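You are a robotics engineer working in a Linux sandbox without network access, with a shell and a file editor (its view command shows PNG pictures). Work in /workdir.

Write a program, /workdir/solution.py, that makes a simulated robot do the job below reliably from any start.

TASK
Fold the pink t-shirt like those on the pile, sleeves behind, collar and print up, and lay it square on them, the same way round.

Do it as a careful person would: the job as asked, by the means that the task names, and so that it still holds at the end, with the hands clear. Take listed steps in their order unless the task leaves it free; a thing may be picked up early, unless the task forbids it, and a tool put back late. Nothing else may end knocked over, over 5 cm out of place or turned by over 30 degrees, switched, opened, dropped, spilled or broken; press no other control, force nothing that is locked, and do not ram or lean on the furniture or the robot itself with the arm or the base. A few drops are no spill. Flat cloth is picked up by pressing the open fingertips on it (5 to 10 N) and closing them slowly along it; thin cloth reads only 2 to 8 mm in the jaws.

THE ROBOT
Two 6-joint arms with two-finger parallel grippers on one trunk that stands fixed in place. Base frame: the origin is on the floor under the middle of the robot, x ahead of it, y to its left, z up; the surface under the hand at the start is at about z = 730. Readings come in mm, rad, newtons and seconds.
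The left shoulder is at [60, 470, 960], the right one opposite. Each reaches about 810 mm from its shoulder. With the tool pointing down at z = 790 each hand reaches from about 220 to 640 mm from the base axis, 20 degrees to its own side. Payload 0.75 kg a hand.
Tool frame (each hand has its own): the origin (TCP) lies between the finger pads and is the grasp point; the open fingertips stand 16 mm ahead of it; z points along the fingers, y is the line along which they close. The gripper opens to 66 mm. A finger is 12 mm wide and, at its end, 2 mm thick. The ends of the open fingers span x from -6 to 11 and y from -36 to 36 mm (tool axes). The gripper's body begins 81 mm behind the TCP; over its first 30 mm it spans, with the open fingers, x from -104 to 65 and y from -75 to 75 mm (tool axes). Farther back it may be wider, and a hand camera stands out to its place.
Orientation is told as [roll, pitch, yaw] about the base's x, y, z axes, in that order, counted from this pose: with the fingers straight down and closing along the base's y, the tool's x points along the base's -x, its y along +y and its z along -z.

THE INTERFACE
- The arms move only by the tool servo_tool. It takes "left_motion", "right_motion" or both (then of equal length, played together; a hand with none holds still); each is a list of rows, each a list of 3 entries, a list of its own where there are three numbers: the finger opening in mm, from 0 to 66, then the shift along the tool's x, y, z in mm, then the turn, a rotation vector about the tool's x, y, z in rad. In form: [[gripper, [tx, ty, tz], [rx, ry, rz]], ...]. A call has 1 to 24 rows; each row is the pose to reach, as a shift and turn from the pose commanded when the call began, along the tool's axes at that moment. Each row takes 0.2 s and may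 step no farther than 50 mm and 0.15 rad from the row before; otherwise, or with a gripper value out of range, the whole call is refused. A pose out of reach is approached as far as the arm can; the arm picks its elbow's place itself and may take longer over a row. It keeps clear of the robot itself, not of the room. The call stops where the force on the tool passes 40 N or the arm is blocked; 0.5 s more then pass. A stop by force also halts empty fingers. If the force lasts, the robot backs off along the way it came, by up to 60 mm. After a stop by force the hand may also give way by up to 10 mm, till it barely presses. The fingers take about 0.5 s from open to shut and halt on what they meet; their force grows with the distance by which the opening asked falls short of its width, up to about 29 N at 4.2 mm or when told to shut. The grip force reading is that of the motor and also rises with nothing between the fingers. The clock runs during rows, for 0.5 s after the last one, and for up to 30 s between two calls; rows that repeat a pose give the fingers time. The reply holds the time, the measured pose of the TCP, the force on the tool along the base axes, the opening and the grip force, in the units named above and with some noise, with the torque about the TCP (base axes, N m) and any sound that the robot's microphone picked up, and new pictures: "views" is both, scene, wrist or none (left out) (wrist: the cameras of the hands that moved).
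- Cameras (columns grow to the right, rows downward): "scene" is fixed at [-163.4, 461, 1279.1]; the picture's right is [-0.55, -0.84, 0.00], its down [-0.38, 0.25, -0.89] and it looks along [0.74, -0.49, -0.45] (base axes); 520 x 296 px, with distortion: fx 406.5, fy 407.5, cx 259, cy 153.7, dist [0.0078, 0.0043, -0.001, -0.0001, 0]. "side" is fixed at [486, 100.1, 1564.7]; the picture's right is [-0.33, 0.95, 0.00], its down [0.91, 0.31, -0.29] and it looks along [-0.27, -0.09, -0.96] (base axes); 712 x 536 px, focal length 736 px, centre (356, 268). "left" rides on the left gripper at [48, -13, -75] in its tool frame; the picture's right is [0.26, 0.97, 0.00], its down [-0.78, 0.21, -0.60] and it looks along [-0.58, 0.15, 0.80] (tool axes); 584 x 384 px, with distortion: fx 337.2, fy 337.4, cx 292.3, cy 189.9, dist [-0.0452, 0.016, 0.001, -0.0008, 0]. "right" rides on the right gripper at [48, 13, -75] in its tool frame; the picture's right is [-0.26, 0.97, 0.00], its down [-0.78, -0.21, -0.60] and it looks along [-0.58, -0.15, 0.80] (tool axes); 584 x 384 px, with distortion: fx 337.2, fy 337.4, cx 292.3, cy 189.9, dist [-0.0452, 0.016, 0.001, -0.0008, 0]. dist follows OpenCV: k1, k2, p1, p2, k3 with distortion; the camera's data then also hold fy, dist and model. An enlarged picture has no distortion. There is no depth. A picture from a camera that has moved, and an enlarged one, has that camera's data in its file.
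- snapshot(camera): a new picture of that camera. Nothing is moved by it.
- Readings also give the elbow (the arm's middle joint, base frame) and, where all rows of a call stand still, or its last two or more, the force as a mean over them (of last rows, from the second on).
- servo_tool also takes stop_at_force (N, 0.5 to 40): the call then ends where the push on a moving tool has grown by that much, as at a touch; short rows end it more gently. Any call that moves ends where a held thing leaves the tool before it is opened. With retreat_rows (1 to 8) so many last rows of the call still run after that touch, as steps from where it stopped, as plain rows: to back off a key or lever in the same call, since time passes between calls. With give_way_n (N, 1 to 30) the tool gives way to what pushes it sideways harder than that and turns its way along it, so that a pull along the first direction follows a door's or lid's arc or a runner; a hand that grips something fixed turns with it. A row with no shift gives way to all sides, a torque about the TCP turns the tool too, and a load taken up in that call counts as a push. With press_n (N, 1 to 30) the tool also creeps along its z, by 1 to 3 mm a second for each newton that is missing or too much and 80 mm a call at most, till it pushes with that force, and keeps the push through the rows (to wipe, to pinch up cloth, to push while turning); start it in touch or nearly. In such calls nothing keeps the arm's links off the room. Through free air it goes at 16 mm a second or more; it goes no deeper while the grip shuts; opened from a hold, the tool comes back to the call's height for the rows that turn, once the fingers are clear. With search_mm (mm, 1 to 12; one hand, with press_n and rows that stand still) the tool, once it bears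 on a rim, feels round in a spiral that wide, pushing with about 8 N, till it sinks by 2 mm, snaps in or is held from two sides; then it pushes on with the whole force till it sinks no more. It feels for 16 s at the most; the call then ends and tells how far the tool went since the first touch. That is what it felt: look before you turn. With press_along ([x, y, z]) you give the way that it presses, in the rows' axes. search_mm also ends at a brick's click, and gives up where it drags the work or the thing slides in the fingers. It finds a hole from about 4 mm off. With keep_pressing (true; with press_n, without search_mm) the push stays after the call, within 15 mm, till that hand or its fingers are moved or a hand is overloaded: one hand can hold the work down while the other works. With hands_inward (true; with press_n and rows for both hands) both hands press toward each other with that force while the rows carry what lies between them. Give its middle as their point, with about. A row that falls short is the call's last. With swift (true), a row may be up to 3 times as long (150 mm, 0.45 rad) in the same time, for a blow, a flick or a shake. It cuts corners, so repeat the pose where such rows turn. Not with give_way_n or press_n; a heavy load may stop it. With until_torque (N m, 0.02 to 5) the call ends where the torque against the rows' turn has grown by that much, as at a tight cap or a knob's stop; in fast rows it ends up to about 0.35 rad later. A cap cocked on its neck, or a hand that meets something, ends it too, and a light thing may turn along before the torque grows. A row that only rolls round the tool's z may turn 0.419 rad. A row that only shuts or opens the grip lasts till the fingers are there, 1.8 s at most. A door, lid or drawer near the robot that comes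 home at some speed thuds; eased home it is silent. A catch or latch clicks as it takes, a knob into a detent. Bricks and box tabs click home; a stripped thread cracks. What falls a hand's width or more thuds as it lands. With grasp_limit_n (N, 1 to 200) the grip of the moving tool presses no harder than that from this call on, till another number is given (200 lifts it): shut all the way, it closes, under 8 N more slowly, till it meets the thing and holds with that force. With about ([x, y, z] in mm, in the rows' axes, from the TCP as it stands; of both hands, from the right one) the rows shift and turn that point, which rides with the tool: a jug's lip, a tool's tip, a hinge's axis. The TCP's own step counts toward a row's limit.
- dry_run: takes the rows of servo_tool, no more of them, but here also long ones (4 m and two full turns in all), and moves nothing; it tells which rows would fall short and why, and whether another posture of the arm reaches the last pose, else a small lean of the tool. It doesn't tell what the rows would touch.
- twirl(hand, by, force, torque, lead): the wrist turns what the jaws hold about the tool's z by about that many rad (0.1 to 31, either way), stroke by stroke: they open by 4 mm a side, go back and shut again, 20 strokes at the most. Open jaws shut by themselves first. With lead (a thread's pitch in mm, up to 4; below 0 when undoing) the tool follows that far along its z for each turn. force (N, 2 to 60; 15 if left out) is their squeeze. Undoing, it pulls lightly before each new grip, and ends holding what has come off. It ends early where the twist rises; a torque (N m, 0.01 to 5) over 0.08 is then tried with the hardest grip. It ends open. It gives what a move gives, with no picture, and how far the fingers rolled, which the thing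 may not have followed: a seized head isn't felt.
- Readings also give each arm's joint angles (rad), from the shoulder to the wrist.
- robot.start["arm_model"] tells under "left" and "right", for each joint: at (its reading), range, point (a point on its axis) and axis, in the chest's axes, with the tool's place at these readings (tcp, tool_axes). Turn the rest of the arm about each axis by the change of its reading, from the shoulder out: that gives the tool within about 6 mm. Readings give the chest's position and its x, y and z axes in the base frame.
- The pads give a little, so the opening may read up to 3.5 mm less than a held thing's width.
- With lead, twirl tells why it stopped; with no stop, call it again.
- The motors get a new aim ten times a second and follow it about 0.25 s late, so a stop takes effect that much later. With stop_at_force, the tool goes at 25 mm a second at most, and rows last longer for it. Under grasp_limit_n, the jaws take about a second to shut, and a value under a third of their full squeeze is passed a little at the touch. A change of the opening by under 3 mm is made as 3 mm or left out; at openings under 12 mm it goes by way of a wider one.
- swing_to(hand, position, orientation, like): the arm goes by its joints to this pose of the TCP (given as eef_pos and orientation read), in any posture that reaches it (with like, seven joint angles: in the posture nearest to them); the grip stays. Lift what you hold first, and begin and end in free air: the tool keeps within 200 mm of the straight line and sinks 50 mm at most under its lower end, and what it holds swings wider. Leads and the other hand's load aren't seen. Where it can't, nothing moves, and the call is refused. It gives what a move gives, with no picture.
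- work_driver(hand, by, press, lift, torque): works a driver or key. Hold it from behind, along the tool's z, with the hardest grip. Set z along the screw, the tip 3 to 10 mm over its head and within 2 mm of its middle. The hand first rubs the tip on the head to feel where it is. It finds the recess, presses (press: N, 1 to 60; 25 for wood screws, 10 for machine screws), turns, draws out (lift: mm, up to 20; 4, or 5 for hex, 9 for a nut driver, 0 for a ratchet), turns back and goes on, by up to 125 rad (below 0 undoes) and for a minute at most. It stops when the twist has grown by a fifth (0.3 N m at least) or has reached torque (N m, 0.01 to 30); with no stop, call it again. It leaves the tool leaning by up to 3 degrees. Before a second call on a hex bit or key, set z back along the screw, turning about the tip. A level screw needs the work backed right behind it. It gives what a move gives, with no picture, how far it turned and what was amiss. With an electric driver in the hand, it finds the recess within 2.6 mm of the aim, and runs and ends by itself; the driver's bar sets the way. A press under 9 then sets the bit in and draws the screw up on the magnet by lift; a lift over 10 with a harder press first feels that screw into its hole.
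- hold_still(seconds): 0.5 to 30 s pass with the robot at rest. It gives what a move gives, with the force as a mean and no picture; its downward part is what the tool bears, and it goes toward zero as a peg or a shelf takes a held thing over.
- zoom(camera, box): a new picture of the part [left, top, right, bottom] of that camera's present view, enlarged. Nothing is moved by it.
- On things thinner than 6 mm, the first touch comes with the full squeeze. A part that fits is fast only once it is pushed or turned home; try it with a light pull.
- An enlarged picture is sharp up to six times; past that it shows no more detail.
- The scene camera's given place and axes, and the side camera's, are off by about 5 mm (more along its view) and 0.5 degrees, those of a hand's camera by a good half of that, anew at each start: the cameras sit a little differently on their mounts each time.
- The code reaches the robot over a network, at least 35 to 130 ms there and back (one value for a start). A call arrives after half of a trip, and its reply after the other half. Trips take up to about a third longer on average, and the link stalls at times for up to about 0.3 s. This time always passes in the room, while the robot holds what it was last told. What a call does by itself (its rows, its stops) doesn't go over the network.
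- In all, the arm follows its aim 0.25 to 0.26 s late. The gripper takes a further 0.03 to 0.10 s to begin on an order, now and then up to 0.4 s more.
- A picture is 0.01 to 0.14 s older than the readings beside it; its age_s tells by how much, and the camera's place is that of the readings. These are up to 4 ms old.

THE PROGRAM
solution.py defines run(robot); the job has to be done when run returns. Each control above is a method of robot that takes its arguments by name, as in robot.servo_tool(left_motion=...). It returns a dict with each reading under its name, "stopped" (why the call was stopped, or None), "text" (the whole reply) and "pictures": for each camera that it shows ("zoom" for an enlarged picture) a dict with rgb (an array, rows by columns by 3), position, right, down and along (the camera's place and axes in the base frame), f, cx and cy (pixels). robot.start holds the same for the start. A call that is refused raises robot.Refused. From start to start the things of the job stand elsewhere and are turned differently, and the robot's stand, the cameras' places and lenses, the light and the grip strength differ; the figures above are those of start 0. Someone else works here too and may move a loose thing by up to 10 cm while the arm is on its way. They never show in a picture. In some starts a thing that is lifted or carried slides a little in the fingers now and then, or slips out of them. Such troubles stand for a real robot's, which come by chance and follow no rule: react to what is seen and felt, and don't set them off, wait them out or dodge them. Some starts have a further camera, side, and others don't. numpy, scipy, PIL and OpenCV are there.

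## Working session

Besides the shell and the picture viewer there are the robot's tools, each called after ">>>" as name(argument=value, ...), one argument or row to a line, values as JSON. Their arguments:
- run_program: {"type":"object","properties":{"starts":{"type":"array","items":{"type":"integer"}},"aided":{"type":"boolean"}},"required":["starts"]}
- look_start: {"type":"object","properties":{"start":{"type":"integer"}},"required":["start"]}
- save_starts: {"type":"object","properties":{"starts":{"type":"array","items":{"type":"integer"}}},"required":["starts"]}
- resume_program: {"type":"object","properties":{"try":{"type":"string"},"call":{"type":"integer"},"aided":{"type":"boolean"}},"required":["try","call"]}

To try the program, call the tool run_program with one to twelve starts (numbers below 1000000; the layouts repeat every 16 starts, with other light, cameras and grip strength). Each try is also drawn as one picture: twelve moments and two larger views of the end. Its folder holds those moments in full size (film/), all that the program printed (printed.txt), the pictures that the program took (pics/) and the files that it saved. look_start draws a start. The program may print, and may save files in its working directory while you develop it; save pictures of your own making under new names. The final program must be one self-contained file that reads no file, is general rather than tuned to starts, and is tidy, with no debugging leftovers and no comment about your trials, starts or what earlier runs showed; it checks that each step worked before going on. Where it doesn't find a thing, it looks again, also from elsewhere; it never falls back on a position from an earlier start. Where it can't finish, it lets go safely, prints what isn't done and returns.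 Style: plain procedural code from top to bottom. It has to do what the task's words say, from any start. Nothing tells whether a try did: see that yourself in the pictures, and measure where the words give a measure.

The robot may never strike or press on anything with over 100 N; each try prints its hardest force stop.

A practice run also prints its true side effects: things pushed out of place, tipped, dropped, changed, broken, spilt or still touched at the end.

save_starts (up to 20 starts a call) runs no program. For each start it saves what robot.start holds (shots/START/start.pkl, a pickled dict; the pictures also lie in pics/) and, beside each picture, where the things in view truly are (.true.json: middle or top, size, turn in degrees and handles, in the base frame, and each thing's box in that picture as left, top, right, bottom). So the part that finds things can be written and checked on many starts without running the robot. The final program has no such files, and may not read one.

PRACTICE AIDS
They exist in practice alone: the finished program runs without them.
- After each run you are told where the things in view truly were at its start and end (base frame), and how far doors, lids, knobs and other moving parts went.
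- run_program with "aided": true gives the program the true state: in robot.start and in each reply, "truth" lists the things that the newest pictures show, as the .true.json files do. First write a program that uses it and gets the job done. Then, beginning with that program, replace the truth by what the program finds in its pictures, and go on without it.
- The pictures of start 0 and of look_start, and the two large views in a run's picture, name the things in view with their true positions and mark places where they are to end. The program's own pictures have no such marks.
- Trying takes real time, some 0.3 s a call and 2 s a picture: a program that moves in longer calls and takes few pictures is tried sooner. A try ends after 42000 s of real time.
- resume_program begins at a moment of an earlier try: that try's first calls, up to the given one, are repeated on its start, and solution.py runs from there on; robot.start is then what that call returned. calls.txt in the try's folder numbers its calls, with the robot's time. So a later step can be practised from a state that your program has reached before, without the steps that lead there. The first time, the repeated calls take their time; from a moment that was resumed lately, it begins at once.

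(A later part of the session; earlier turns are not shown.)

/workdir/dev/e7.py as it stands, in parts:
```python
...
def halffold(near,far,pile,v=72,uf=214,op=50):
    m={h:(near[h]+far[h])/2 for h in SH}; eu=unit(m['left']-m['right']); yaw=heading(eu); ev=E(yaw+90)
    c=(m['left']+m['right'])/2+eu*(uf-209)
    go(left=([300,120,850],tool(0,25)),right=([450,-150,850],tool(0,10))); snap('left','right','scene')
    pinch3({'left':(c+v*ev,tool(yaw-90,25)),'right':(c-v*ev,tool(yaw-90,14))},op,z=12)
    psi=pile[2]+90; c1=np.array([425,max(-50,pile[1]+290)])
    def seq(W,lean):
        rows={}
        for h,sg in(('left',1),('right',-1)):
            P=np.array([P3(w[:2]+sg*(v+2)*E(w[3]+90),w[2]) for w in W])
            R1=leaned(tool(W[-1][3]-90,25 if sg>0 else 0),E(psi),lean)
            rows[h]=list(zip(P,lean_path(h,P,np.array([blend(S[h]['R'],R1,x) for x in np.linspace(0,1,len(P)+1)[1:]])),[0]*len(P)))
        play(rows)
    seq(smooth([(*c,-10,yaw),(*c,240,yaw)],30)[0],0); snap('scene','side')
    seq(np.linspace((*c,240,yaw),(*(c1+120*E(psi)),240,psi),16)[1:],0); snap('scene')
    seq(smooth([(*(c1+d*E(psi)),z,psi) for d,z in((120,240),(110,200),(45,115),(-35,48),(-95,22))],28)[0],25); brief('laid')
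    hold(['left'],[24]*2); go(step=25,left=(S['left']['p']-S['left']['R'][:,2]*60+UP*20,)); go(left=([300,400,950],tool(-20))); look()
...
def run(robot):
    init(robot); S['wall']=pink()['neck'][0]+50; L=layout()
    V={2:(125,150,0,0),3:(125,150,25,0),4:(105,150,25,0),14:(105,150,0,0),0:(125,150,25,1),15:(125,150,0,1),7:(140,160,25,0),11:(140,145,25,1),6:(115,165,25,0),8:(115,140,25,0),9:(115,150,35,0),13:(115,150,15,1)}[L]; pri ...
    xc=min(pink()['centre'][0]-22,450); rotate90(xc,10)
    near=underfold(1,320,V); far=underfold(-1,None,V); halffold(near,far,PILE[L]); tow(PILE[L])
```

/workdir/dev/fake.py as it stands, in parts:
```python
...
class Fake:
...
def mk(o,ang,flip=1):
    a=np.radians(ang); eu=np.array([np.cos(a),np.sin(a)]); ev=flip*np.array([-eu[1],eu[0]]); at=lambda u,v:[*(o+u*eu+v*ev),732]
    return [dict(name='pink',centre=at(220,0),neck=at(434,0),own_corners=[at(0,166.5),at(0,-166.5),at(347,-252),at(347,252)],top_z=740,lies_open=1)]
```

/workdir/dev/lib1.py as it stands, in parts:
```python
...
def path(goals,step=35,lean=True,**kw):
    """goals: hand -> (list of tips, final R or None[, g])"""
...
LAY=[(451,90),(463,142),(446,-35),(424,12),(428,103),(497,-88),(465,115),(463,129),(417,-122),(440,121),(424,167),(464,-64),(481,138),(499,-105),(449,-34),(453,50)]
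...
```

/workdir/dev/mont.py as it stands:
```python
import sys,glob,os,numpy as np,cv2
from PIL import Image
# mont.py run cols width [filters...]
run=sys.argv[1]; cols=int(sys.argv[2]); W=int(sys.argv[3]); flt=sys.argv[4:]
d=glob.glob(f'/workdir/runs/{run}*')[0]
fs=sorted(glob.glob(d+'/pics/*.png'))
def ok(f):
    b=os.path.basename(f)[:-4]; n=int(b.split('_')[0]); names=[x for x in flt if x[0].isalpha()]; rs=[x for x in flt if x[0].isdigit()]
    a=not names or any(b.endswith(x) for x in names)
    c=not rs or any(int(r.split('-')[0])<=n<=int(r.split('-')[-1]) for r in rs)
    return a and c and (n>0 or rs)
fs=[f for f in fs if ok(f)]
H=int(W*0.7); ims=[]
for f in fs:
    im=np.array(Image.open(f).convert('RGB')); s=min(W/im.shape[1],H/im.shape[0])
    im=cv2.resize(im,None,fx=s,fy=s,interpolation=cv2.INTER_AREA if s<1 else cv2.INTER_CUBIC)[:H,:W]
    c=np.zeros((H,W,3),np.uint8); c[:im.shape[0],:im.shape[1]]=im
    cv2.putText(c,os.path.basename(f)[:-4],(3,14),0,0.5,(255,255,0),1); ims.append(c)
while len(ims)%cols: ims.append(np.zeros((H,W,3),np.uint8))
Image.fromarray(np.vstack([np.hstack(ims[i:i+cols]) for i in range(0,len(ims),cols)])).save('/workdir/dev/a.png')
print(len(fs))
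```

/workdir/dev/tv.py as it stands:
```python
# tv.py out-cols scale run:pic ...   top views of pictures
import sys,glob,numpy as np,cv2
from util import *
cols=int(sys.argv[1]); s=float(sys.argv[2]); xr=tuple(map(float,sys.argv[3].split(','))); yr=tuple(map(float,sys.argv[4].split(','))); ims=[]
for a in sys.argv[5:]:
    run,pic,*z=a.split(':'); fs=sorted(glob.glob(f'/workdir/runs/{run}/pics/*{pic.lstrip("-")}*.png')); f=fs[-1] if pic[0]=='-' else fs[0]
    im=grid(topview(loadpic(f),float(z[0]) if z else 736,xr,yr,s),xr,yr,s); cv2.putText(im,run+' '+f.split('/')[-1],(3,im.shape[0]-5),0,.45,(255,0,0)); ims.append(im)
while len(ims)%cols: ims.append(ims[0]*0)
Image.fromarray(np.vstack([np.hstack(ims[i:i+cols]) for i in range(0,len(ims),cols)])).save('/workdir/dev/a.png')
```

```bash
cd /workdir/dev; sed -i 's/,0:(125,150,25,1)/,5:(125,150,25,1)/; s/,7:(140,160,25,0)/,12:(140,160,25,0)/; s/9:(115,150,35,0)/9:(115,150,20,0)/' e7.py; sed -i 's/psi=pile\[2\]+90; c1/psi=max(pile[2]+90,-18); c1/' e7.py; cat lib1.py e7.py > ../solution.py
python3 - <<'E'
import sys; sys.path.insert(0,'/workdir')
from fake import *; import solution as s
for i in (5,12,9,3):
    print('==',i,end=' '); xc=min(s.LAY[i][0]-22,450); f=Fake(i,[mk(np.array([xc,-215]),90),mk(np.array([400,-225]),90)]); s.brief=s.show=lambda t:None; s.pshirt=lambda:None; s.run(f); print(round(f.t))
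E
```

```text
== 5 V (125, 150, 25, 1)
74
== 12 V (140, 160, 25, 0)
75
== 9 V (115, 150, 20, 0)
74
== 3 V (125, 150, 25, 0)
75
```

>>> run_program(
  starts=[2,3,4,14,5,15,12,11,6,8,9,13],
  aided=true,
)

```text
start 2: the program ran to its end; ended at 85 s after 63 calls; force stops 0; side effects: none; picture: runs/010_start2/film.png
truly, at the start (base frame, mm): stencilled pink t-shirt middle [446.0, -35.0, 732.0], its own corners (two of the hem, then the upper outer ends) [[213.0, 130.0, 732.0], [216.0, -203.0, 732.0], [563.0, -286.0, 733.0], [559.0, 218.0, 733.0]], the middle of its top edge [649.0, -33.0, 732.0], 100% lying open; folded green t-shirt middle [422.0, -545.0, 761.0], turned -60.0 degrees; folded yellow t-shirt middle [428.0, -540.0, 740.0], turned -62.0 degrees
truly, at the end (base frame, mm): stencilled pink t-shirt middle [355.0, -539.0, 772.0], its own corners (two of the hem, then the upper outer ends) [[351.0, -425.0, 737.0], [415.0, -480.0, 784.0], [378.0, -501.0, 787.0], [380.0, -475.0, 767.0]], the middle of its top edge [424.0, -455.0, 781.0], 30% lying open; folded green t-shirt middle [427.0, -562.0, 761.0], turned -50.0 degrees; folded yellow t-shirt middle [428.0, -552.0, 740.0], turned -56.0 degrees; shut orange tin middle [258.0, -758.0, 740.0], turned -110.0 degrees; shut green tin middle [307.0, -825.0, 740.0], turned -85.0 degrees; shut purple tin middle [200.0, -820.0, 740.0], turned -78.0 degrees
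V (125, 150, 0, 0)
  T [[258,-207,732],[585,-215,732],[684,109,731],[183,141,732],[439,214,732]] 739 1.0
shut t18 l[351, 183, 731] w3.5/31 r[340, -188, 732] w3.2/31
down t23 l[319, 174, 748] w3.5/31 r[319, -206, 750] w3.2/31
  T [[339,-221,732],[568,-223,732],[652,124,732],[431,124,731],[399,208,732]] 751 0.82
shut t33 l[493, 173, 731] w2.9/31 r[491, -203, 732] w3.2/31
down t38 l[485, 171, 747] w2.9/31 r[482, -203, 750] w3.0/31
  T [[341,-220,732],[456,-222,731],[387,125,735],[439,119,731],[403,205,732]] 759 0.57
shut t52 l[339, -20, 739] w5.4/27 r[479, -4, 735] w6.6/25
laid t62 l[308, -32, 757] w5.1/25 r[382, -158, 750] w6.6/24
  T [[452,60,734],[512,-50,753],[453,-33,738],[463,-8,740],[509,0,732]] 771 0.31
towed t75 l[299, 396, 951] w24.2/0 r[378, -650, 789] w6.6/24
  T [[351,-425,737],[415,-480,784],[378,-501,787],[380,-475,767],[424,-455,781]] 809 0.3

start 3: the program ran to its end; ended at 80 s after 63 calls; force stops 0; side effects: none; picture: runs/010_start3/film.png
truly, at the start (base frame, mm): stencilled pink t-shirt middle [424.0, 12.0, 732.0], its own corners (two of the hem, then the upper outer ends) [[192.0, 177.0, 732.0], [193.0, -156.0, 732.0], [540.0, -240.0, 733.0], [537.0, 265.0, 733.0]], the middle of its top edge [627.0, 13.0, 732.0], 100% lying open; folded green t-shirt middle [439.0, -446.0, 761.0], turned -109.0 degrees; folded yellow t-shirt middle [449.0, -443.0, 740.0], turned -112.0 degrees
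truly, at the end (base frame, mm): stencilled pink t-shirt middle [317.0, -375.0, 754.0], its own corners (two of the hem, then the upper outer ends) [[342.0, -273.0, 747.0], [392.0, -360.0, 742.0], [363.0, -324.0, 758.0], [354.0, -316.0, 746.0]], the middle of its top edge [382.0, -288.0, 732.0], 26% lying open; folded green t-shirt middle [454.0, -487.0, 761.0], turned -80.0 degrees; folded yellow t-shirt middle [462.0, -474.0, 740.0], turned -85.0 degrees; shut orange tin middle [258.0, -708.0, 740.0], turned -110.0 degrees; shut green tin middle [307.0, -775.0, 740.0], turned -85.0 degrees; shut purple tin middle [200.0, -770.0, 740.0], turned -78.0 degrees
V (125, 150, 25, 0)
  T [[232,-204,732],[562,-219,732],[667,105,732],[164,141,732],[422,212,732]] 738 1.0
shut t17 l[333, 183, 733] w3.8/24 r[313, -189, 733] w3.2/30
down t22 l[320, 173, 755] w3.8/24 r[319, -206, 753] w3.2/30
  T [[346,-218,733],[545,-226,732],[646,118,732],[420,122,731],[395,208,732]] 752 0.79
shut t32 l[488, 175, 732] w2.9/33 r[472, -201, 733] w3.5/33
down t38 l[482, 175, 747] w2.9/33 r[465, -203, 747] w3.2/33
  T [[343,-217,732],[436,-221,731],[379,127,736],[432,114,731],[402,209,735]] 758 0.56
shut t51 l[332, -13, 739] w6.4/27 r[477, -7, 736] w6.4/25
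laid t62 l[360, 51, 752] w6.1/26 r[316, -91, 754] w5.8/23
  T [[513,-22,744],[467,-121,741],[474,-64,739],[477,-41,746],[525,-63,732]] 775 0.31
towed t74 l[297, 397, 951] w24.1/0 r[331, -483, 790] w5.8/22
  T [[342,-273,747],[392,-360,742],[363,-324,758],[354,-316,746],[382,-288,732]] 806 0.26

start 4: the program ran to its end; ended at 93 s after 63 calls; force stops 0; side effects: none; picture: runs/010_start4/film.png
truly, at the start (base frame, mm): stencilled pink t-shirt middle [428.0, 103.0, 732.0], its own corners (two of the hem, then the upper outer ends) [[196.0, 269.0, 732.0], [197.0, -64.0, 732.0], [544.0, -149.0, 733.0], [542.0, 356.0, 733.0]], the middle of its top edge [631.0, 104.0, 732.0], 100% lying open; folded green t-shirt middle [378.0, -385.0, 761.0], turned -91.0 degrees
truly, at the end (base frame, mm): stencilled pink t-shirt middle [270.0, -336.0, 760.0], its own corners (two of the hem, then the upper outer ends) [[223.0, -237.0, 735.0], [350.0, -304.0, 735.0], [307.0, -290.0, 754.0], [295.0, -271.0, 731.0]], the middle of its top edge [355.0, -267.0, 732.0], 29% lying open; folded green t-shirt middle [382.0, -441.0, 761.0], turned -57.0 degrees; folded yellow t-shirt middle [385.0, -431.0, 740.0], turned -65.0 degrees; shut orange tin middle [308.0, -658.0, 740.0], turned -110.0 degrees; shut purple tin middle [250.0, -720.0, 740.0], turned -78.0 degrees
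V (105, 150, 25, 0)
  T [[236,-210,732],[567,-210,732],[654,119,732],[151,133,731],[405,214,732]] 738 1.0
shut t19 l[318, 183, 731] w3.8/31 r[315, -189, 733] w3.4/32
down t24 l[321, 173, 755] w3.7/31 r[318, -204, 756] w3.4/32
  T [[345,-219,732],[545,-219,732],[629,128,732],[404,129,731],[383,209,741]] 757 0.74
shut t34 l[470, 177, 731] w3.2/31 r[470, -198, 732] w3.2/31
down t39 l[464, 178, 747] w3.1/31 r[462, -198, 748] w3.2/31
  T [[345,-216,732],[431,-215,731],[384,130,737],[412,121,731],[405,205,732]] 769 0.52
shut t54 l[330, -12, 735] w4.0/31 r[468, -4, 737] w6.2/26
laid t64 l[336, 25, 758] w3.5/30 r[333, -119, 760] w5.3/23
  T [[454,55,735],[497,-100,734],[473,-49,738],[473,-23,736],[534,-54,732]] 777 0.32
towed t81 l[299, 398, 953] w24.5/0 r[285, -453, 790] w5.3/22
  T [[223,-237,735],[350,-304,735],[307,-290,754],[295,-271,731],[355,-267,732]] 813 0.29

start 14: the program ran to its end; ended at 87 s after 63 calls; force stops 0; side effects: none; picture: runs/010_start14/film.png
truly, at the start (base frame, mm): stencilled pink t-shirt middle [449.0, -34.0, 732.0], its own corners (two of the hem, then the upper outer ends) [[225.0, 142.0, 732.0], [211.0, -191.0, 732.0], [553.0, -291.0, 733.0], [574.0, 213.0, 733.0]], the middle of its top edge [652.0, -43.0, 732.0], 100% lying open; folded green t-shirt middle [383.0, -454.0, 761.0], turned -99.0 degrees; folded yellow t-shirt middle [393.0, -457.0, 740.0], turned -101.0 degrees
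truly, at the end (base frame, mm): stencilled pink t-shirt middle [277.0, -382.0, 763.0], its own corners (two of the hem, then the upper outer ends) [[270.0, -266.0, 737.0], [365.0, -362.0, 747.0], [339.0, -366.0, 783.0], [303.0, -309.0, 738.0]], the middle of its top edge [353.0, -294.0, 737.0], 27% lying open; folded green t-shirt middle [385.0, -485.0, 761.0], turned -74.0 degrees; folded yellow t-shirt middle [393.0, -467.0, 740.0], turned -86.0 degrees; shut orange tin middle [358.0, -758.0, 740.0], turned -110.0 degrees
V (105, 150, 0, 0)
  T [[267,-205,732],[593,-213,732],[690,118,732],[188,138,726],[442,216,732]] 739 1.0
shut t17 l[356, 185, 732] w3.6/32 r[350, -186, 734] w3.0/33
down t22 l[317, 175, 748] w3.6/32 r[317, -208, 747] w3.0/32
  T [[343,-221,732],[566,-222,732],[651,125,732],[427,127,731],[398,208,732]] 752 0.8
shut t32 l[492, 174, 732] w3.5/32 r[490, -201, 733] w2.1/32
down t37 l[485, 175, 748] w3.4/32 r[483, -201, 749] w2.1/32
  T [[353,-219,732],[456,-198,732],[398,133,735],[430,126,731],[408,206,732]] 760 0.58
shut t53 l[339, -17, 738] w6.4/26 r[481, -5, 734] w3.2/28
laid t64 l[348, 39, 751] w6.2/25 r[325, -105, 760] w3.1/28
  T [[505,31,736],[486,-109,733],[463,-96,757],[483,-15,739],[530,-41,732]] 776 0.3
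towed t81 l[297, 398, 952] w24.2/0 r[282, -509, 789] w3.1/28
  T [[270,-266,737],[365,-362,747],[339,-366,783],[303,-309,738],[353,-294,737]] 809 0.27

start 5: the program crashed; ended at 24 s after 16 calls; force stops 0; side effects: shirt is still touched; picture: runs/010_start5/film.png
truly, at the start (base frame, mm): stencilled pink t-shirt middle [497.0, -88.0, 732.0], its own corners (two of the hem, then the upper outer ends) [[298.0, 116.0, 732.0], [240.0, -212.0, 732.0], [567.0, -356.0, 733.0], [653.0, 141.0, 733.0]], the middle of its top edge [697.0, -123.0, 732.0], 100% lying open; folded green t-shirt middle [502.0, -547.0, 761.0], turned -69.0 degrees; folded yellow t-shirt middle [511.0, -538.0, 740.0], turned -72.0 degrees
truly, at the end (base frame, mm): stencilled pink t-shirt middle [456.0, -12.0, 738.0], its own corners (two of the hem, then the upper outer ends) [[357.0, -236.0, 732.0], [576.0, -254.0, 732.0], [691.0, 84.0, 732.0], [458.0, 104.0, 731.0]], the middle of its top edge [445.0, 187.0, 736.0], 80% lying open; folded yellow t-shirt middle [511.0, -538.0, 740.0], turned -72.0 degrees; folded green t-shirt middle [502.0, -547.0, 761.0], turned -69.0 degrees
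V (125, 150, 25, 1)
  T [[276,-221,732],[605,-216,732],[721,32,732],[229,139,733],[493,171,732]] 762 0.96
shut t19 l[399, 162, 733] w3.4/33 r[358, -205, 732] w3.4/32
   strain left [0. 0. 0. 0. 0. 8. 1. 0. 0.] at [374. 172. 774.]
   TEXT ['left hand out of reach, approached as far as the arm can: row 7 (row 7: joint 6 at its end (1 is at the shoulder); short by 24.0 mm and 0.052 rad)']
[HALT] t=23.7 real=354 | l [360 171 770] c[-46  6 -26] F[ 4 -4 -4] w3.1/32.9 | r [ 332 -207 766] c[-18 -0 -22] F[1 1 2] w3.4/32.8
Traceback (most recent call last):
  File "solution.py", line 228, in run
    near=underfold(1,320,V); far=underfold(-1,None,V); halffold(near,far,PILE[L]); tow(PILE[L])
  File "solution.py", line 196, in underfold
    play(rows)
    ~~~~^^^^^^
  File "solution.py", line 80, in play
    raise Halt()
<run_path>.Halt

start 15: the program ran to its end; ended at 87 s after 63 calls; force stops 0; side effects: none; picture: runs/010_start15/film.png
truly, at the start (base frame, mm): stencilled pink t-shirt middle [453.0, 50.0, 732.0], its own corners (two of the hem, then the upper outer ends) [[213.0, 203.0, 732.0], [231.0, -130.0, 732.0], [582.0, -196.0, 733.0], [553.0, 308.0, 733.0]], the middle of its top edge [656.0, 61.0, 732.0], 100% lying open; folded green t-shirt middle [434.0, -475.0, 761.0], turned -78.0 degrees; folded yellow t-shirt middle [444.0, -463.0, 740.0], turned -81.0 degrees
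truly, at the end (base frame, mm): stencilled pink t-shirt middle [335.0, -464.0, 768.0], its own corners (two of the hem, then the upper outer ends) [[323.0, -352.0, 732.0], [394.0, -401.0, 761.0], [351.0, -422.0, 771.0], [351.0, -422.0, 754.0]], the middle of its top edge [379.0, -372.0, 773.0], 24% lying open; folded green t-shirt middle [443.0, -518.0, 761.0], turned -51.0 degrees; folded yellow t-shirt middle [443.0, -504.0, 740.0], turned -61.0 degrees; shut orange tin middle [308.0, -708.0, 740.0], turned -110.0 degrees; shut purple tin middle [250.0, -770.0, 740.0], turned -78.0 degrees; shut green tin middle [357.0, -775.0, 740.0], turned -85.0 degrees
V (125, 150, 0, 1)
  T [[252,-191,732],[582,-223,732],[703,91,732],[203,150,732],[464,209,732]] 739 1.0
shut t18 l[373, 187, 731] w3.2/28 r[333, -182, 732] w3.2/28
down t23 l[318, 176, 748] w3.1/28 r[317, -204, 754] w3.2/28
  T [[345,-222,732],[566,-228,732],[661,118,732],[439,121,731],[409,206,732]] 752 0.82
shut t33 l[504, 173, 731] w3.6/28 r[490, -204, 732] w3.2/28
down t38 l[493, 174, 746] w3.5/28 r[483, -204, 749] w3.2/28
  T [[347,-223,732],[468,-220,732],[395,128,736],[442,123,731],[416,204,732]] 753 0.6
shut t53 l[339, -15, 738] w5.6/25 r[481, -5, 735] w4.9/25
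laid t63 l[315, -6, 766] w5.3/24 r[348, -133, 756] w4.7/24
  T [[487,24,732],[512,-98,740],[458,-57,736],[456,-43,739],[515,-41,732]] 775 0.3
towed t80 l[293, 398, 948] w24.3/0 r[359, -562, 791] w4.5/24
  T [[323,-352,732],[394,-401,761],[351,-422,771],[351,-422,754],[379,-372,773]] 810 0.24

start 12: the program ran to its end; ended at 85 s after 63 calls; force stops 0; side effects: none; picture: runs/010_start12/film.png
truly, at the start (base frame, mm): stencilled pink t-shirt middle [481.0, 138.0, 732.0], its own corners (two of the hem, then the upper outer ends) [[270.0, 330.0, 732.0], [232.0, -1.0, 732.0], [567.0, -125.0, 733.0], [623.0, 376.0, 733.0]], the middle of its top edge [683.0, 116.0, 732.0], 100% lying open; folded green t-shirt middle [540.0, -391.0, 761.0], turned -115.0 degrees
truly, at the end (base frame, mm): stencilled pink t-shirt middle [382.0, -313.0, 753.0], its own corners (two of the hem, then the upper outer ends) [[340.0, -214.0, 736.0], [441.0, -305.0, 734.0], [448.0, -247.0, 766.0], [384.0, -264.0, 735.0]], the middle of its top edge [432.0, -219.0, 732.0], 25% lying open; folded green t-shirt middle [545.0, -409.0, 761.0], turned -101.0 degrees; folded yellow t-shirt middle [554.0, -410.0, 740.0], turned -104.0 degrees; shut orange tin middle [358.0, -658.0, 740.0], turned -110.0 degrees; shut green tin middle [407.0, -725.0, 740.0], turned -85.0 degrees
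V (140, 160, 25, 0)
  T [[294,-206,732],[624,-199,732],[703,142,732],[199,132,732],[449,224,732]] 738 1.0
shut t18 l[364, 187, 732] w3.6/33 r[375, -183, 731] w3.2/33
down t23 l[317, 172, 751] w3.6/33 r[319, -206, 751] w3.2/33
  T [[333,-223,732],[558,-227,732],[648,118,732],[421,108,732],[396,205,732]] 751 0.83
shut t34 l[487, 170, 732] w3.2/33 r[487, -203, 731] w3.2/33
down t39 l[481, 171, 747] w3.2/33 r[477, -207, 746] w3.2/33
  T [[336,-223,732],[448,-224,732],[373,124,736],[430,106,731],[395,205,740]] 759 0.57
shut t54 l[335, -18, 741] w5.8/29 r[477, -11, 735] w2.9/33
laid t65 l[358, 48, 751] w5.0/26 r[317, -92, 755] w2.9/33
  T [[507,9,736],[431,-145,732],[485,-148,731],[470,-40,737],[524,-78,732]] 774 0.35
towed t78 l[296, 396, 949] w24.1/0 r[425, -416, 790] w2.9/33
  T [[340,-214,736],[441,-305,734],[448,-247,766],[384,-264,735],[432,-219,732]] 806 0.25

start 11: the program ran to its end; ended at 97 s after 63 calls; force stops 0; side effects: none; picture: runs/010_start11/film.png
truly, at the start (base frame, mm): stencilled pink t-shirt middle [464.0, -64.0, 732.0], its own corners (two of the hem, then the upper outer ends) [[233.0, 103.0, 732.0], [232.0, -230.0, 732.0], [579.0, -316.0, 733.0], [579.0, 188.0, 733.0]], the middle of its top edge [667.0, -64.0, 732.0], 100% lying open; folded green t-shirt middle [453.0, -517.0, 761.0], turned -89.0 degrees; folded yellow t-shirt middle [463.0, -514.0, 740.0], turned -92.0 degrees
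truly, at the end (base frame, mm): stencilled pink t-shirt middle [332.0, -490.0, 758.0], its own corners (two of the hem, then the upper outer ends) [[341.0, -389.0, 737.0], [388.0, -455.0, 740.0], [366.0, -438.0, 761.0], [358.0, -448.0, 736.0]], the middle of its top edge [400.0, -399.0, 737.0], 26% lying open; folded green t-shirt middle [469.0, -569.0, 761.0], turned -49.0 degrees; folded yellow t-shirt middle [469.0, -561.0, 740.0], turned -56.0 degrees; shut orange tin middle [358.0, -758.0, 740.0], turned -110.0 degrees; shut purple tin middle [300.0, -820.0, 740.0], turned -78.0 degrees
V (140, 145, 25, 1)
  T [[271,-202,732],[598,-222,732],[713,93,732],[213,150,732],[473,210,732]] 738 1.0
shut t22 l[385, 185, 732] w3.8/26 r[354, -186, 733] w4.2/9
down t28 l[318, 172, 756] w3.8/26 r[319, -206, 755] w3.8/8
  T [[340,-219,732],[563,-226,732],[654,119,732],[434,124,731],[402,208,732]] 753 0.81
shut t43 l[494, 171, 732] w4.6/6 r[488, -205, 733] w4.2/8
down t48 l[486, 171, 747] w4.2/4 r[482, -205, 746] w3.8/7
  T [[343,-218,732],[472,-218,732],[386,121,735],[437,124,731],[413,205,733]] 759 0.57
shut t67 l[336, -19, 742] w7.2/12 r[481, -8, 737] w7.6/11
laid t77 l[334, 18, 762] w6.8/10 r[338, -127, 759] w6.5/9
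  T [[501,3,737],[476,-91,740],[472,-58,750],[455,-38,735],[525,-54,732]] 775 0.31
towed t90 l[296, 397, 948] w23.9/0 r[363, -589, 791] w6.5/9
  T [[341,-389,737],[388,-455,740],[366,-438,761],[358,-448,736],[400,-399,737]] 818 0.26

start 6: the program crashed; ended at 53 s after 40 calls; force stops 0; side effects: shirt is still touched; picture: runs/010_start6/film.png
truly, at the start (base frame, mm): stencilled pink t-shirt middle [465.0, 115.0, 732.0], its own corners (two of the hem, then the upper outer ends) [[226.0, 271.0, 732.0], [242.0, -62.0, 732.0], [592.0, -131.0, 733.0], [568.0, 373.0, 733.0]], the middle of its top edge [668.0, 125.0, 732.0], 100% lying open
truly, at the end (base frame, mm): stencilled pink t-shirt middle [413.0, 4.0, 737.0], its own corners (two of the hem, then the upper outer ends) [[353.0, -207.0, 732.0], [463.0, -195.0, 732.0], [391.0, 113.0, 735.0], [419.0, 111.0, 731.0]], the middle of its top edge [405.0, 184.0, 732.0], 54% lying open; folded yellow t-shirt middle [407.0, -395.0, 740.0], turned -104.0 degrees; folded green t-shirt middle [398.0, -393.0, 761.0], turned -101.0 degrees
V (115, 165, 25, 0)
  T [[274,-210,732],[606,-213,732],[697,119,732],[193,129,732],[446,212,732]] 738 1.0
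shut t18 l[359, 181, 732] w3.8/25 r[354, -190, 733] w3.0/29
down t23 l[318, 178, 751] w3.4/25 r[316, -208, 749] w3.0/29
  T [[352,-219,732],[569,-222,733],[654,126,732],[425,131,731],[400,209,732]] 757 0.81
shut t33 l[495, 177, 732] w3.0/29 r[495, -202, 733] w3.0/29
down t38 l[488, 178, 747] w3.0/29 r[486, -199, 747] w3.0/29
  T [[354,-218,732],[453,-215,732],[400,133,736],[427,129,731],[421,205,732]] 756 0.59
   TEXT ['stopped in row 9 (right hand): the held thing left the tool; the commanded pose is now the measured one']
[HALT] t=52.7 real=686 | l [341 -11 736] c[ -3  1 -16] F[-1 1 2] w4.9/1.9 | r [482 -2 735] c[ -5 -6 -15] F[7 9 2] w6.5/3.1
Traceback (most recent call last):
  File "solution.py", line 228, in run
    near=underfold(1,320,V); far=underfold(-1,None,V); halffold(near,far,PILE[L]); tow(PILE[L])
                                                       ~~~~~~~~^^^^^^^^^^^^^^^^^^
  File "solution.py", line 205, in halffold
    pinch3({'left':(c+v*ev,tool(yaw-90,25)),'right':(c-v*ev,tool(yaw-90,14))},op,z=12)
    ~~~~~~^^^^^^^^^^^^^^^^^^^^^^^^^^^^^^^^^^^^^^^^^^^^^^^^^^^^^^^^^^^^^^^^^^^^^^^^^^^^
  File "solution.py", line 159, in pinch3
    play({h:[(S[h]['p']+sh[h]*min(1,(i+1)/(len(gs)-2))+S[h]['R'][:,0]*.1*i,S[h]['R'],g) for i,g in enumerate(gs)] for h in gr},press_n=press,grasp_limit_n=25); brief('shut')
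    ~~~~^^^^^^^^^^^^^^^^^^^^^^^^^^^^^^^^^^^^^^^^^^^^^^^^^^^^^^^^^^^^^^^^^^^^^^^^^^^^^^^^^^^^^^^^^^^^^^^^^^^^^^^^^^^^^^^^^^^^^^^^^^^^^^^^^^^^^^^^^^^^^^^^^^^^^^
  File "solution.py", line 80, in play
    raise Halt()
<run_path>.Halt

start 8: the program ran to its end; ended at 83 s after 63 calls; force stops 0; side effects: none; picture: runs/010_start8/film.png
truly, at the start (base frame, mm): stencilled pink t-shirt middle [417.0, -122.0, 732.0], its own corners (two of the hem, then the upper outer ends) [[180.0, 37.0, 732.0], [191.0, -295.0, 732.0], [540.0, -370.0, 733.0], [522.0, 134.0, 732.0]], the middle of its top edge [620.0, -115.0, 732.0], 100% lying open; folded green t-shirt middle [430.0, -580.0, 761.0], turned -84.0 degrees; folded yellow t-shirt middle [442.0, -571.0, 740.0], turned -87.0 degrees
truly, at the end (base frame, mm): stencilled pink t-shirt middle [320.0, -539.0, 761.0], its own corners (two of the hem, then the upper outer ends) [[312.0, -432.0, 736.0], [396.0, -506.0, 759.0], [347.0, -497.0, 762.0], [357.0, -473.0, 738.0]], the middle of its top edge [395.0, -456.0, 740.0], 28% lying open; folded green t-shirt middle [437.0, -616.0, 761.0], turned -59.0 degrees; folded yellow t-shirt middle [440.0, -598.0, 740.0], turned -71.0 degrees; shut orange tin middle [308.0, -808.0, 740.0], turned -110.0 degrees; shut purple tin middle [250.0, -870.0, 740.0], turned -78.0 degrees; shut green tin middle [357.0, -875.0, 740.0], turned -85.0 degrees
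V (115, 140, 25, 0)
slide strain left [0. 0. 0. 0. 0. 0. 8. 0. 0.]
  T [[230,-211,732],[554,-224,732],[660,76,732],[162,143,732],[423,199,732]] 753 1.0
shut t18 l[332, 180, 731] w3.2/33 r[312, -192, 734] w3.0/33
down t23 l[319, 173, 755] w3.2/33 r[321, -206, 757] w3.0/33
  T [[346,-220,732],[546,-232,732],[651,102,732],[417,120,731],[404,203,732]] 753 0.78
shut t34 l[495, 166, 731] w3.0/30 r[471, -212, 733] w3.2/33
down t39 l[487, 164, 746] w3.0/31 r[465, -212, 749] w3.0/33
  T [[344,-218,732],[431,-228,731],[409,121,739],[424,114,731],[417,196,732]] 761 0.55
shut t53 l[334, -18, 736] w6.0/27 r[477, -13, 736] w6.2/25
laid t63 l[328, 12, 761] w5.1/24 r[341, -136, 752] w6.0/24
  T [[493,37,736],[481,-124,741],[470,-48,744],[488,-23,736],[528,-44,732]] 770 0.31
towed t77 l[296, 400, 949] w24.2/0 r[347, -660, 790] w6.0/23
  T [[312,-432,736],[396,-506,759],[347,-497,762],[357,-473,738],[395,-456,740]] 809 0.28

start 9: the program ran to its end; ended at 86 s after 63 calls; force stops 0; side effects: none; picture: runs/010_start9/film.png
truly, at the start (base frame, mm): stencilled pink t-shirt middle [440.0, 121.0, 732.0], its own corners (two of the hem, then the upper outer ends) [[242.0, 326.0, 732.0], [183.0, -2.0, 732.0], [508.0, -148.0, 733.0], [598.0, 349.0, 733.0]], the middle of its top edge [640.0, 85.0, 732.0], 100% lying open
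truly, at the end (base frame, mm): stencilled pink t-shirt middle [342.0, -341.0, 752.0], its own corners (two of the hem, then the upper outer ends) [[312.0, -236.0, 738.0], [415.0, -317.0, 738.0], [429.0, -290.0, 747.0], [342.0, -269.0, 749.0]], the middle of its top edge [372.0, -240.0, 732.0], 26% lying open; folded green t-shirt middle [501.0, -457.0, 761.0], turned -93.0 degrees; folded yellow t-shirt middle [510.0, -456.0, 740.0], turned -97.0 degrees; shut orange tin middle [308.0, -658.0, 740.0], turned -110.0 degrees; shut green tin middle [357.0, -725.0, 740.0], turned -85.0 degrees; shut purple tin middle [250.0, -720.0, 740.0], turned -78.0 degrees
V (115, 150, 20, 0)
  T [[237,-200,732],[568,-224,732],[676,106,732],[172,132,732],[429,208,732]] 744 1.0
shut t18 l[341, 182, 731] w3.9/24 r[320, -190, 733] w3.4/34
down t23 l[321, 176, 751] w3.8/24 r[314, -205, 750] w3.4/34
  T [[357,-217,732],[537,-231,732],[650,109,732],[420,130,731],[402,208,732]] 755 0.78
shut t34 l[494, 171, 732] w3.1/33 r[464, -204, 733] w3.1/33
down t39 l[490, 172, 746] w3.1/33 r[455, -202, 748] w3.0/33
  T [[355,-215,732],[423,-223,732],[392,123,736],[422,129,731],[411,203,732]] 757 0.55
shut t55 l[336, -11, 738] w5.2/29 r[473, -8, 736] w2.2/33
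laid t66 l[359, 53, 753] w5.0/28 r[316, -89, 752] w2.1/33
  T [[513,-3,734],[452,-147,732],[485,-159,732],[482,-31,741],[520,-56,732]] 766 0.34
towed t79 l[295, 399, 956] w23.8/0 r[384, -448, 791] w2.1/33
  T [[312,-236,738],[415,-317,738],[429,-290,747],[342,-269,749],[372,-240,732]] 809 0.26

start 13: the program crashed; ended at 52 s after 40 calls; force stops 0; side effects: shirt is still touched; picture: runs/010_start13/film.png
truly, at the start (base frame, mm): stencilled pink t-shirt middle [499.0, -105.0, 732.0], its own corners (two of the hem, then the upper outer ends) [[305.0, 103.0, 732.0], [239.0, -223.0, 732.0], [562.0, -375.0, 733.0], [661.0, 120.0, 733.0]], the middle of its top edge [698.0, -145.0, 732.0], 100% lying open; folded green t-shirt middle [474.0, -528.0, 761.0], turned -60.0 degrees; folded yellow t-shirt middle [480.0, -524.0, 740.0], turned -63.0 degrees
truly, at the end (base frame, mm): stencilled pink t-shirt middle [419.0, -13.0, 737.0], its own corners (two of the hem, then the upper outer ends) [[368.0, -222.0, 732.0], [474.0, -220.0, 732.0], [400.0, 93.0, 738.0], [439.0, 92.0, 731.0]], the middle of its top edge [423.0, 169.0, 732.0], 55% lying open
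V (115, 150, 15, 1)
  T [[264,-209,732],[555,-258,732],[728,5,732],[245,148,732],[511,161,732]] 761 0.96
shut t18 l[420, 159, 732] w3.3/28 r[347, -204, 734] w2.7/28
down t22 l[320, 167, 747] w3.3/28 r[321, -208, 757] w2.4/28
  T [[361,-229,732],[561,-242,732],[658,103,732],[432,115,731],[407,191,732]] 759 0.78
shut t33 l[500, 156, 732] w3.5/28 r[488, -221, 733] w3.5/28
down t37 l[496, 147, 748] w3.4/27 r[481, -222, 748] w3.4/28
  T [[365,-231,732],[466,-240,732],[402,109,739],[441,107,731],[427,186,732]] 754 0.57
   TEXT ['stopped in row 9 (left hand): the held thing left the tool; the commanded pose is now the measured one']
[HALT] t=51.9 real=659 | l [345 -31 733] c[ -5 15 -17] F[-1 1 2] w5.0/0.3 | r [485 -23 738] c[ -7 -0 -15] F[6 8 2] w5.6/10.8
Traceback (most recent call last):
  File "solution.py", line 228, in run
    near=underfold(1,320,V); far=underfold(-1,None,V); halffold(near,far,PILE[L]); tow(PILE[L])
                                                       ~~~~~~~~^^^^^^^^^^^^^^^^^^
  File "solution.py", line 205, in halffold
    pinch3({'left':(c+v*ev,tool(yaw-90,25)),'right':(c-v*ev,tool(yaw-90,14))},op,z=12)
    ~~~~~~^^^^^^^^^^^^^^^^^^^^^^^^^^^^^^^^^^^^^^^^^^^^^^^^^^^^^^^^^^^^^^^^^^^^^^^^^^^^
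  File "solution.py", line 159, in pinch3
    play({h:[(S[h]['p']+sh[h]*min(1,(i+1)/(len(gs)-2))+S[h]['R'][:,0]*.1*i,S[h]['R'],g) for i,g in enumerate(gs)] for h in gr},press_n=press,grasp_limit_n=25); brief('shut')
    ~~~~^^^^^^^^^^^^^^^^^^^^^^^^^^^^^^^^^^^^^^^^^^^^^^^^^^^^^^^^^^^^^^^^^^^^^^^^^^^^^^^^^^^^^^^^^^^^^^^^^^^^^^^^^^^^^^^^^^^^^^^^^^^^^^^^^^^^^^^^^^^^^^^^^^^^^^
  File "solution.py", line 80, in play
    raise Halt()
<run_path>.Halt
```

```bash
cd /workdir/dev; ls ../runs/010_start4/pics | grep png | tr '\n' ' '; python3 mont.py 010_start4 5 400
```

```text
000_left.png 000_right.png 000_scene.png 000_side.png 008_side.png 017_scene.png 018_right.png 022_side.png 032_scene.png 033_right.png 037_side.png 040_left.png 041_right.png 042_scene.png 051_scene.png 052_side.png 054_scene.png 060_scene.png 061_side.png 063_scene.png 064_side.png 065_right.png 072_right.png 074_scene.png 075_side.png 21
```

View /workdir/dev/a.png

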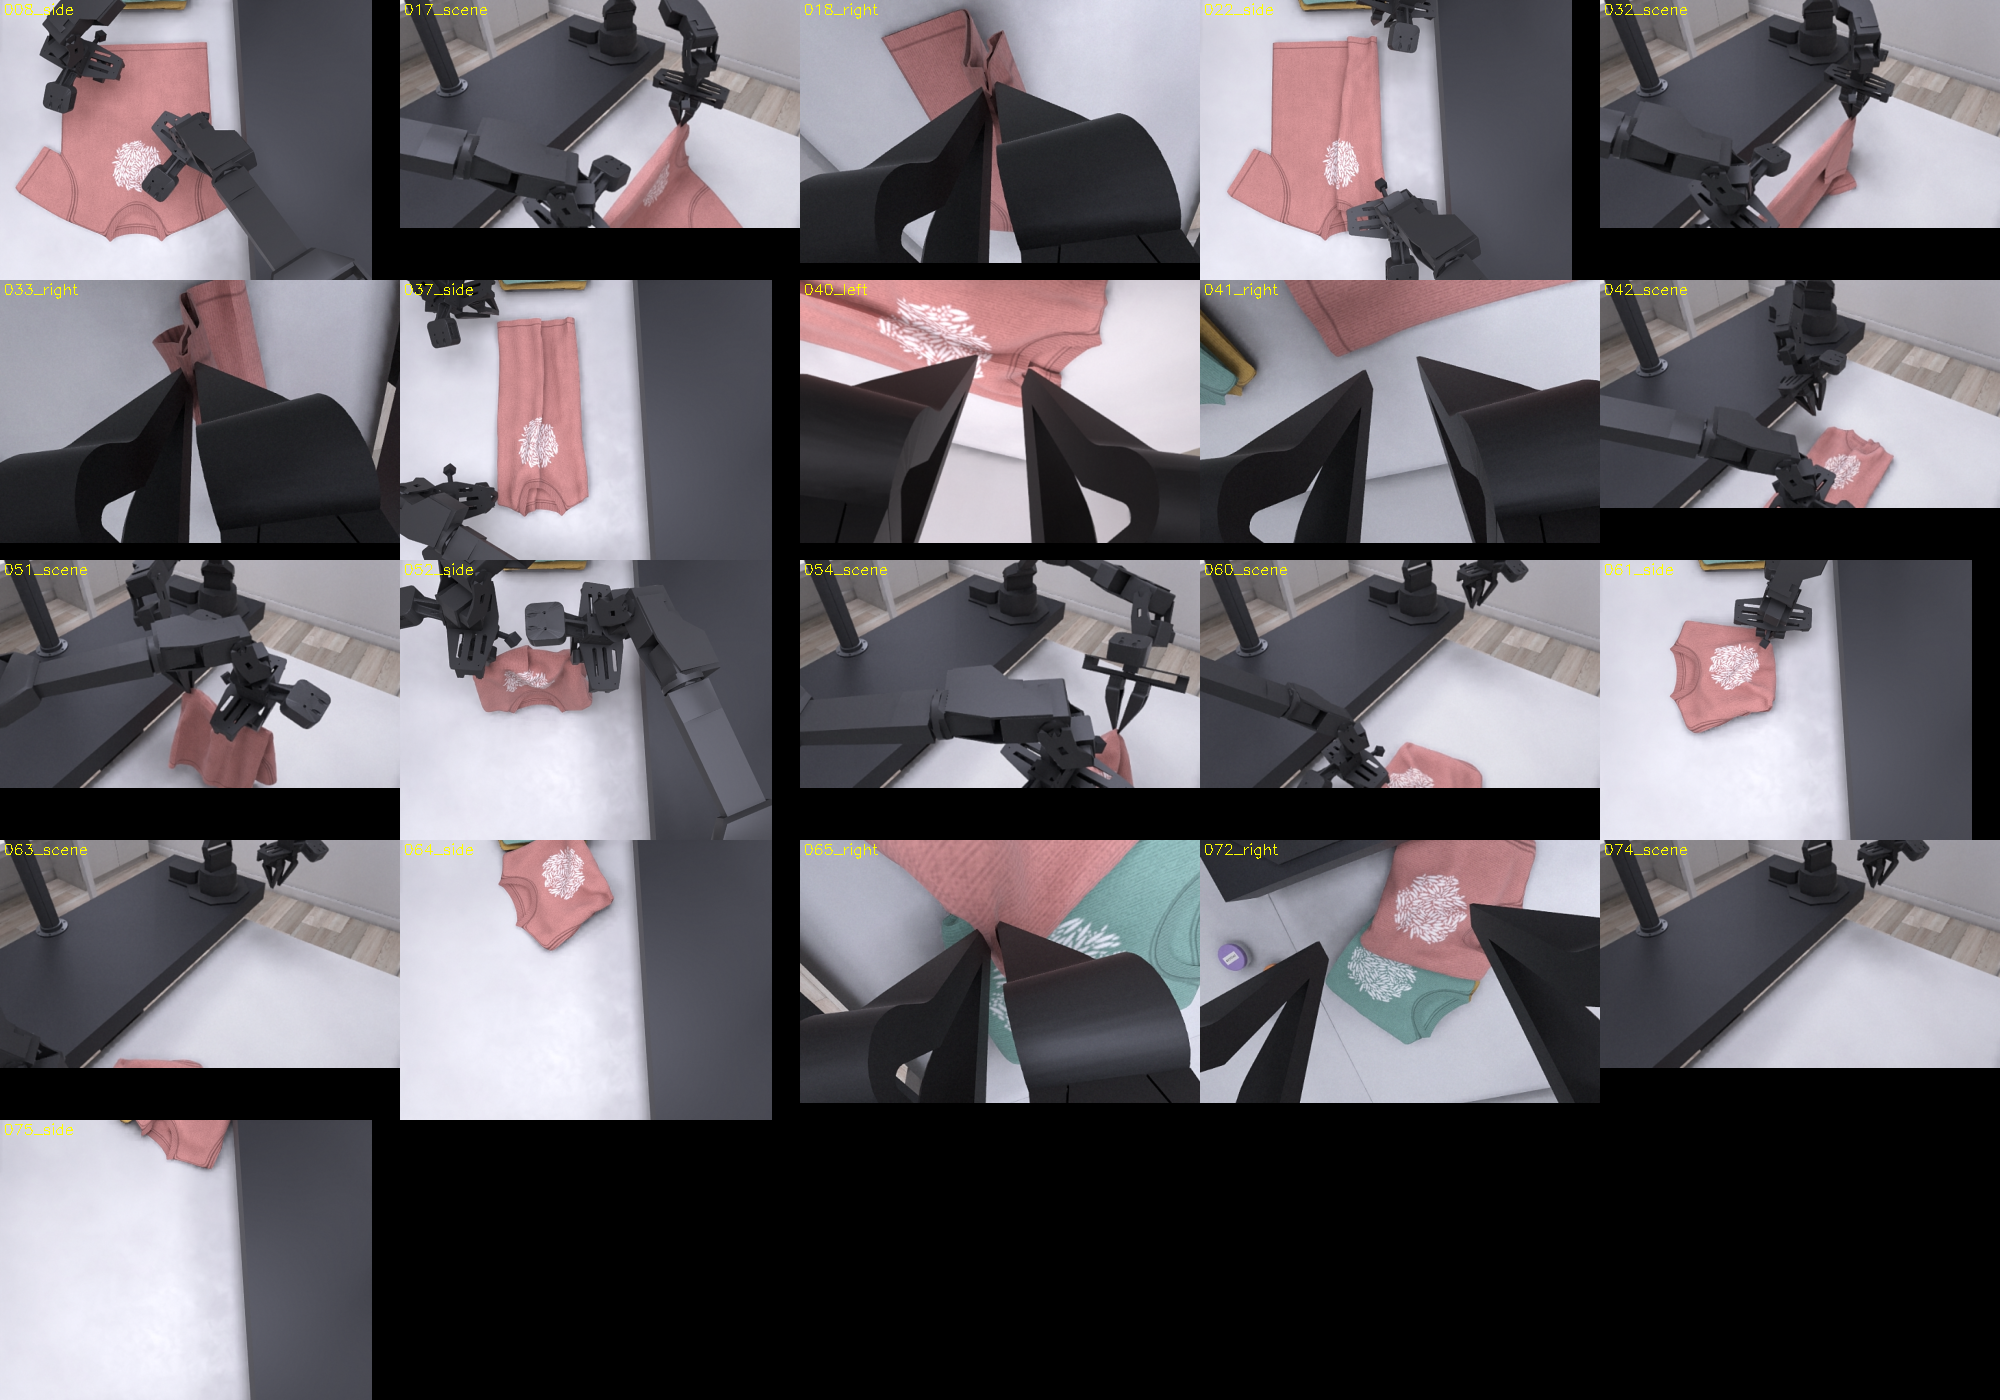

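```bash
cd /workdir/dev; a=""; for s in 2 3 4 14 15 12 11 6 8 9 13; do f=$(ls ../runs/010_start$s/pics/*side.png | sed -n 4p); a="$a 010_start$s:$(basename $f .png):740"; done; python3 tv.py 4 1.1 250,560 -270,270 $a; cp a.png b.png; a=""; for s in 2 3 4 14 15 12 11 8 9; do f=$(ls ../runs/010_start$s/pics/*side.png | sed -n 6p); a="$a 010_start$s:$(basename $f .png):755"; done; python3 tv.py 5 0.9 260,600 -220,130 $a
```

```text
(no output)
```

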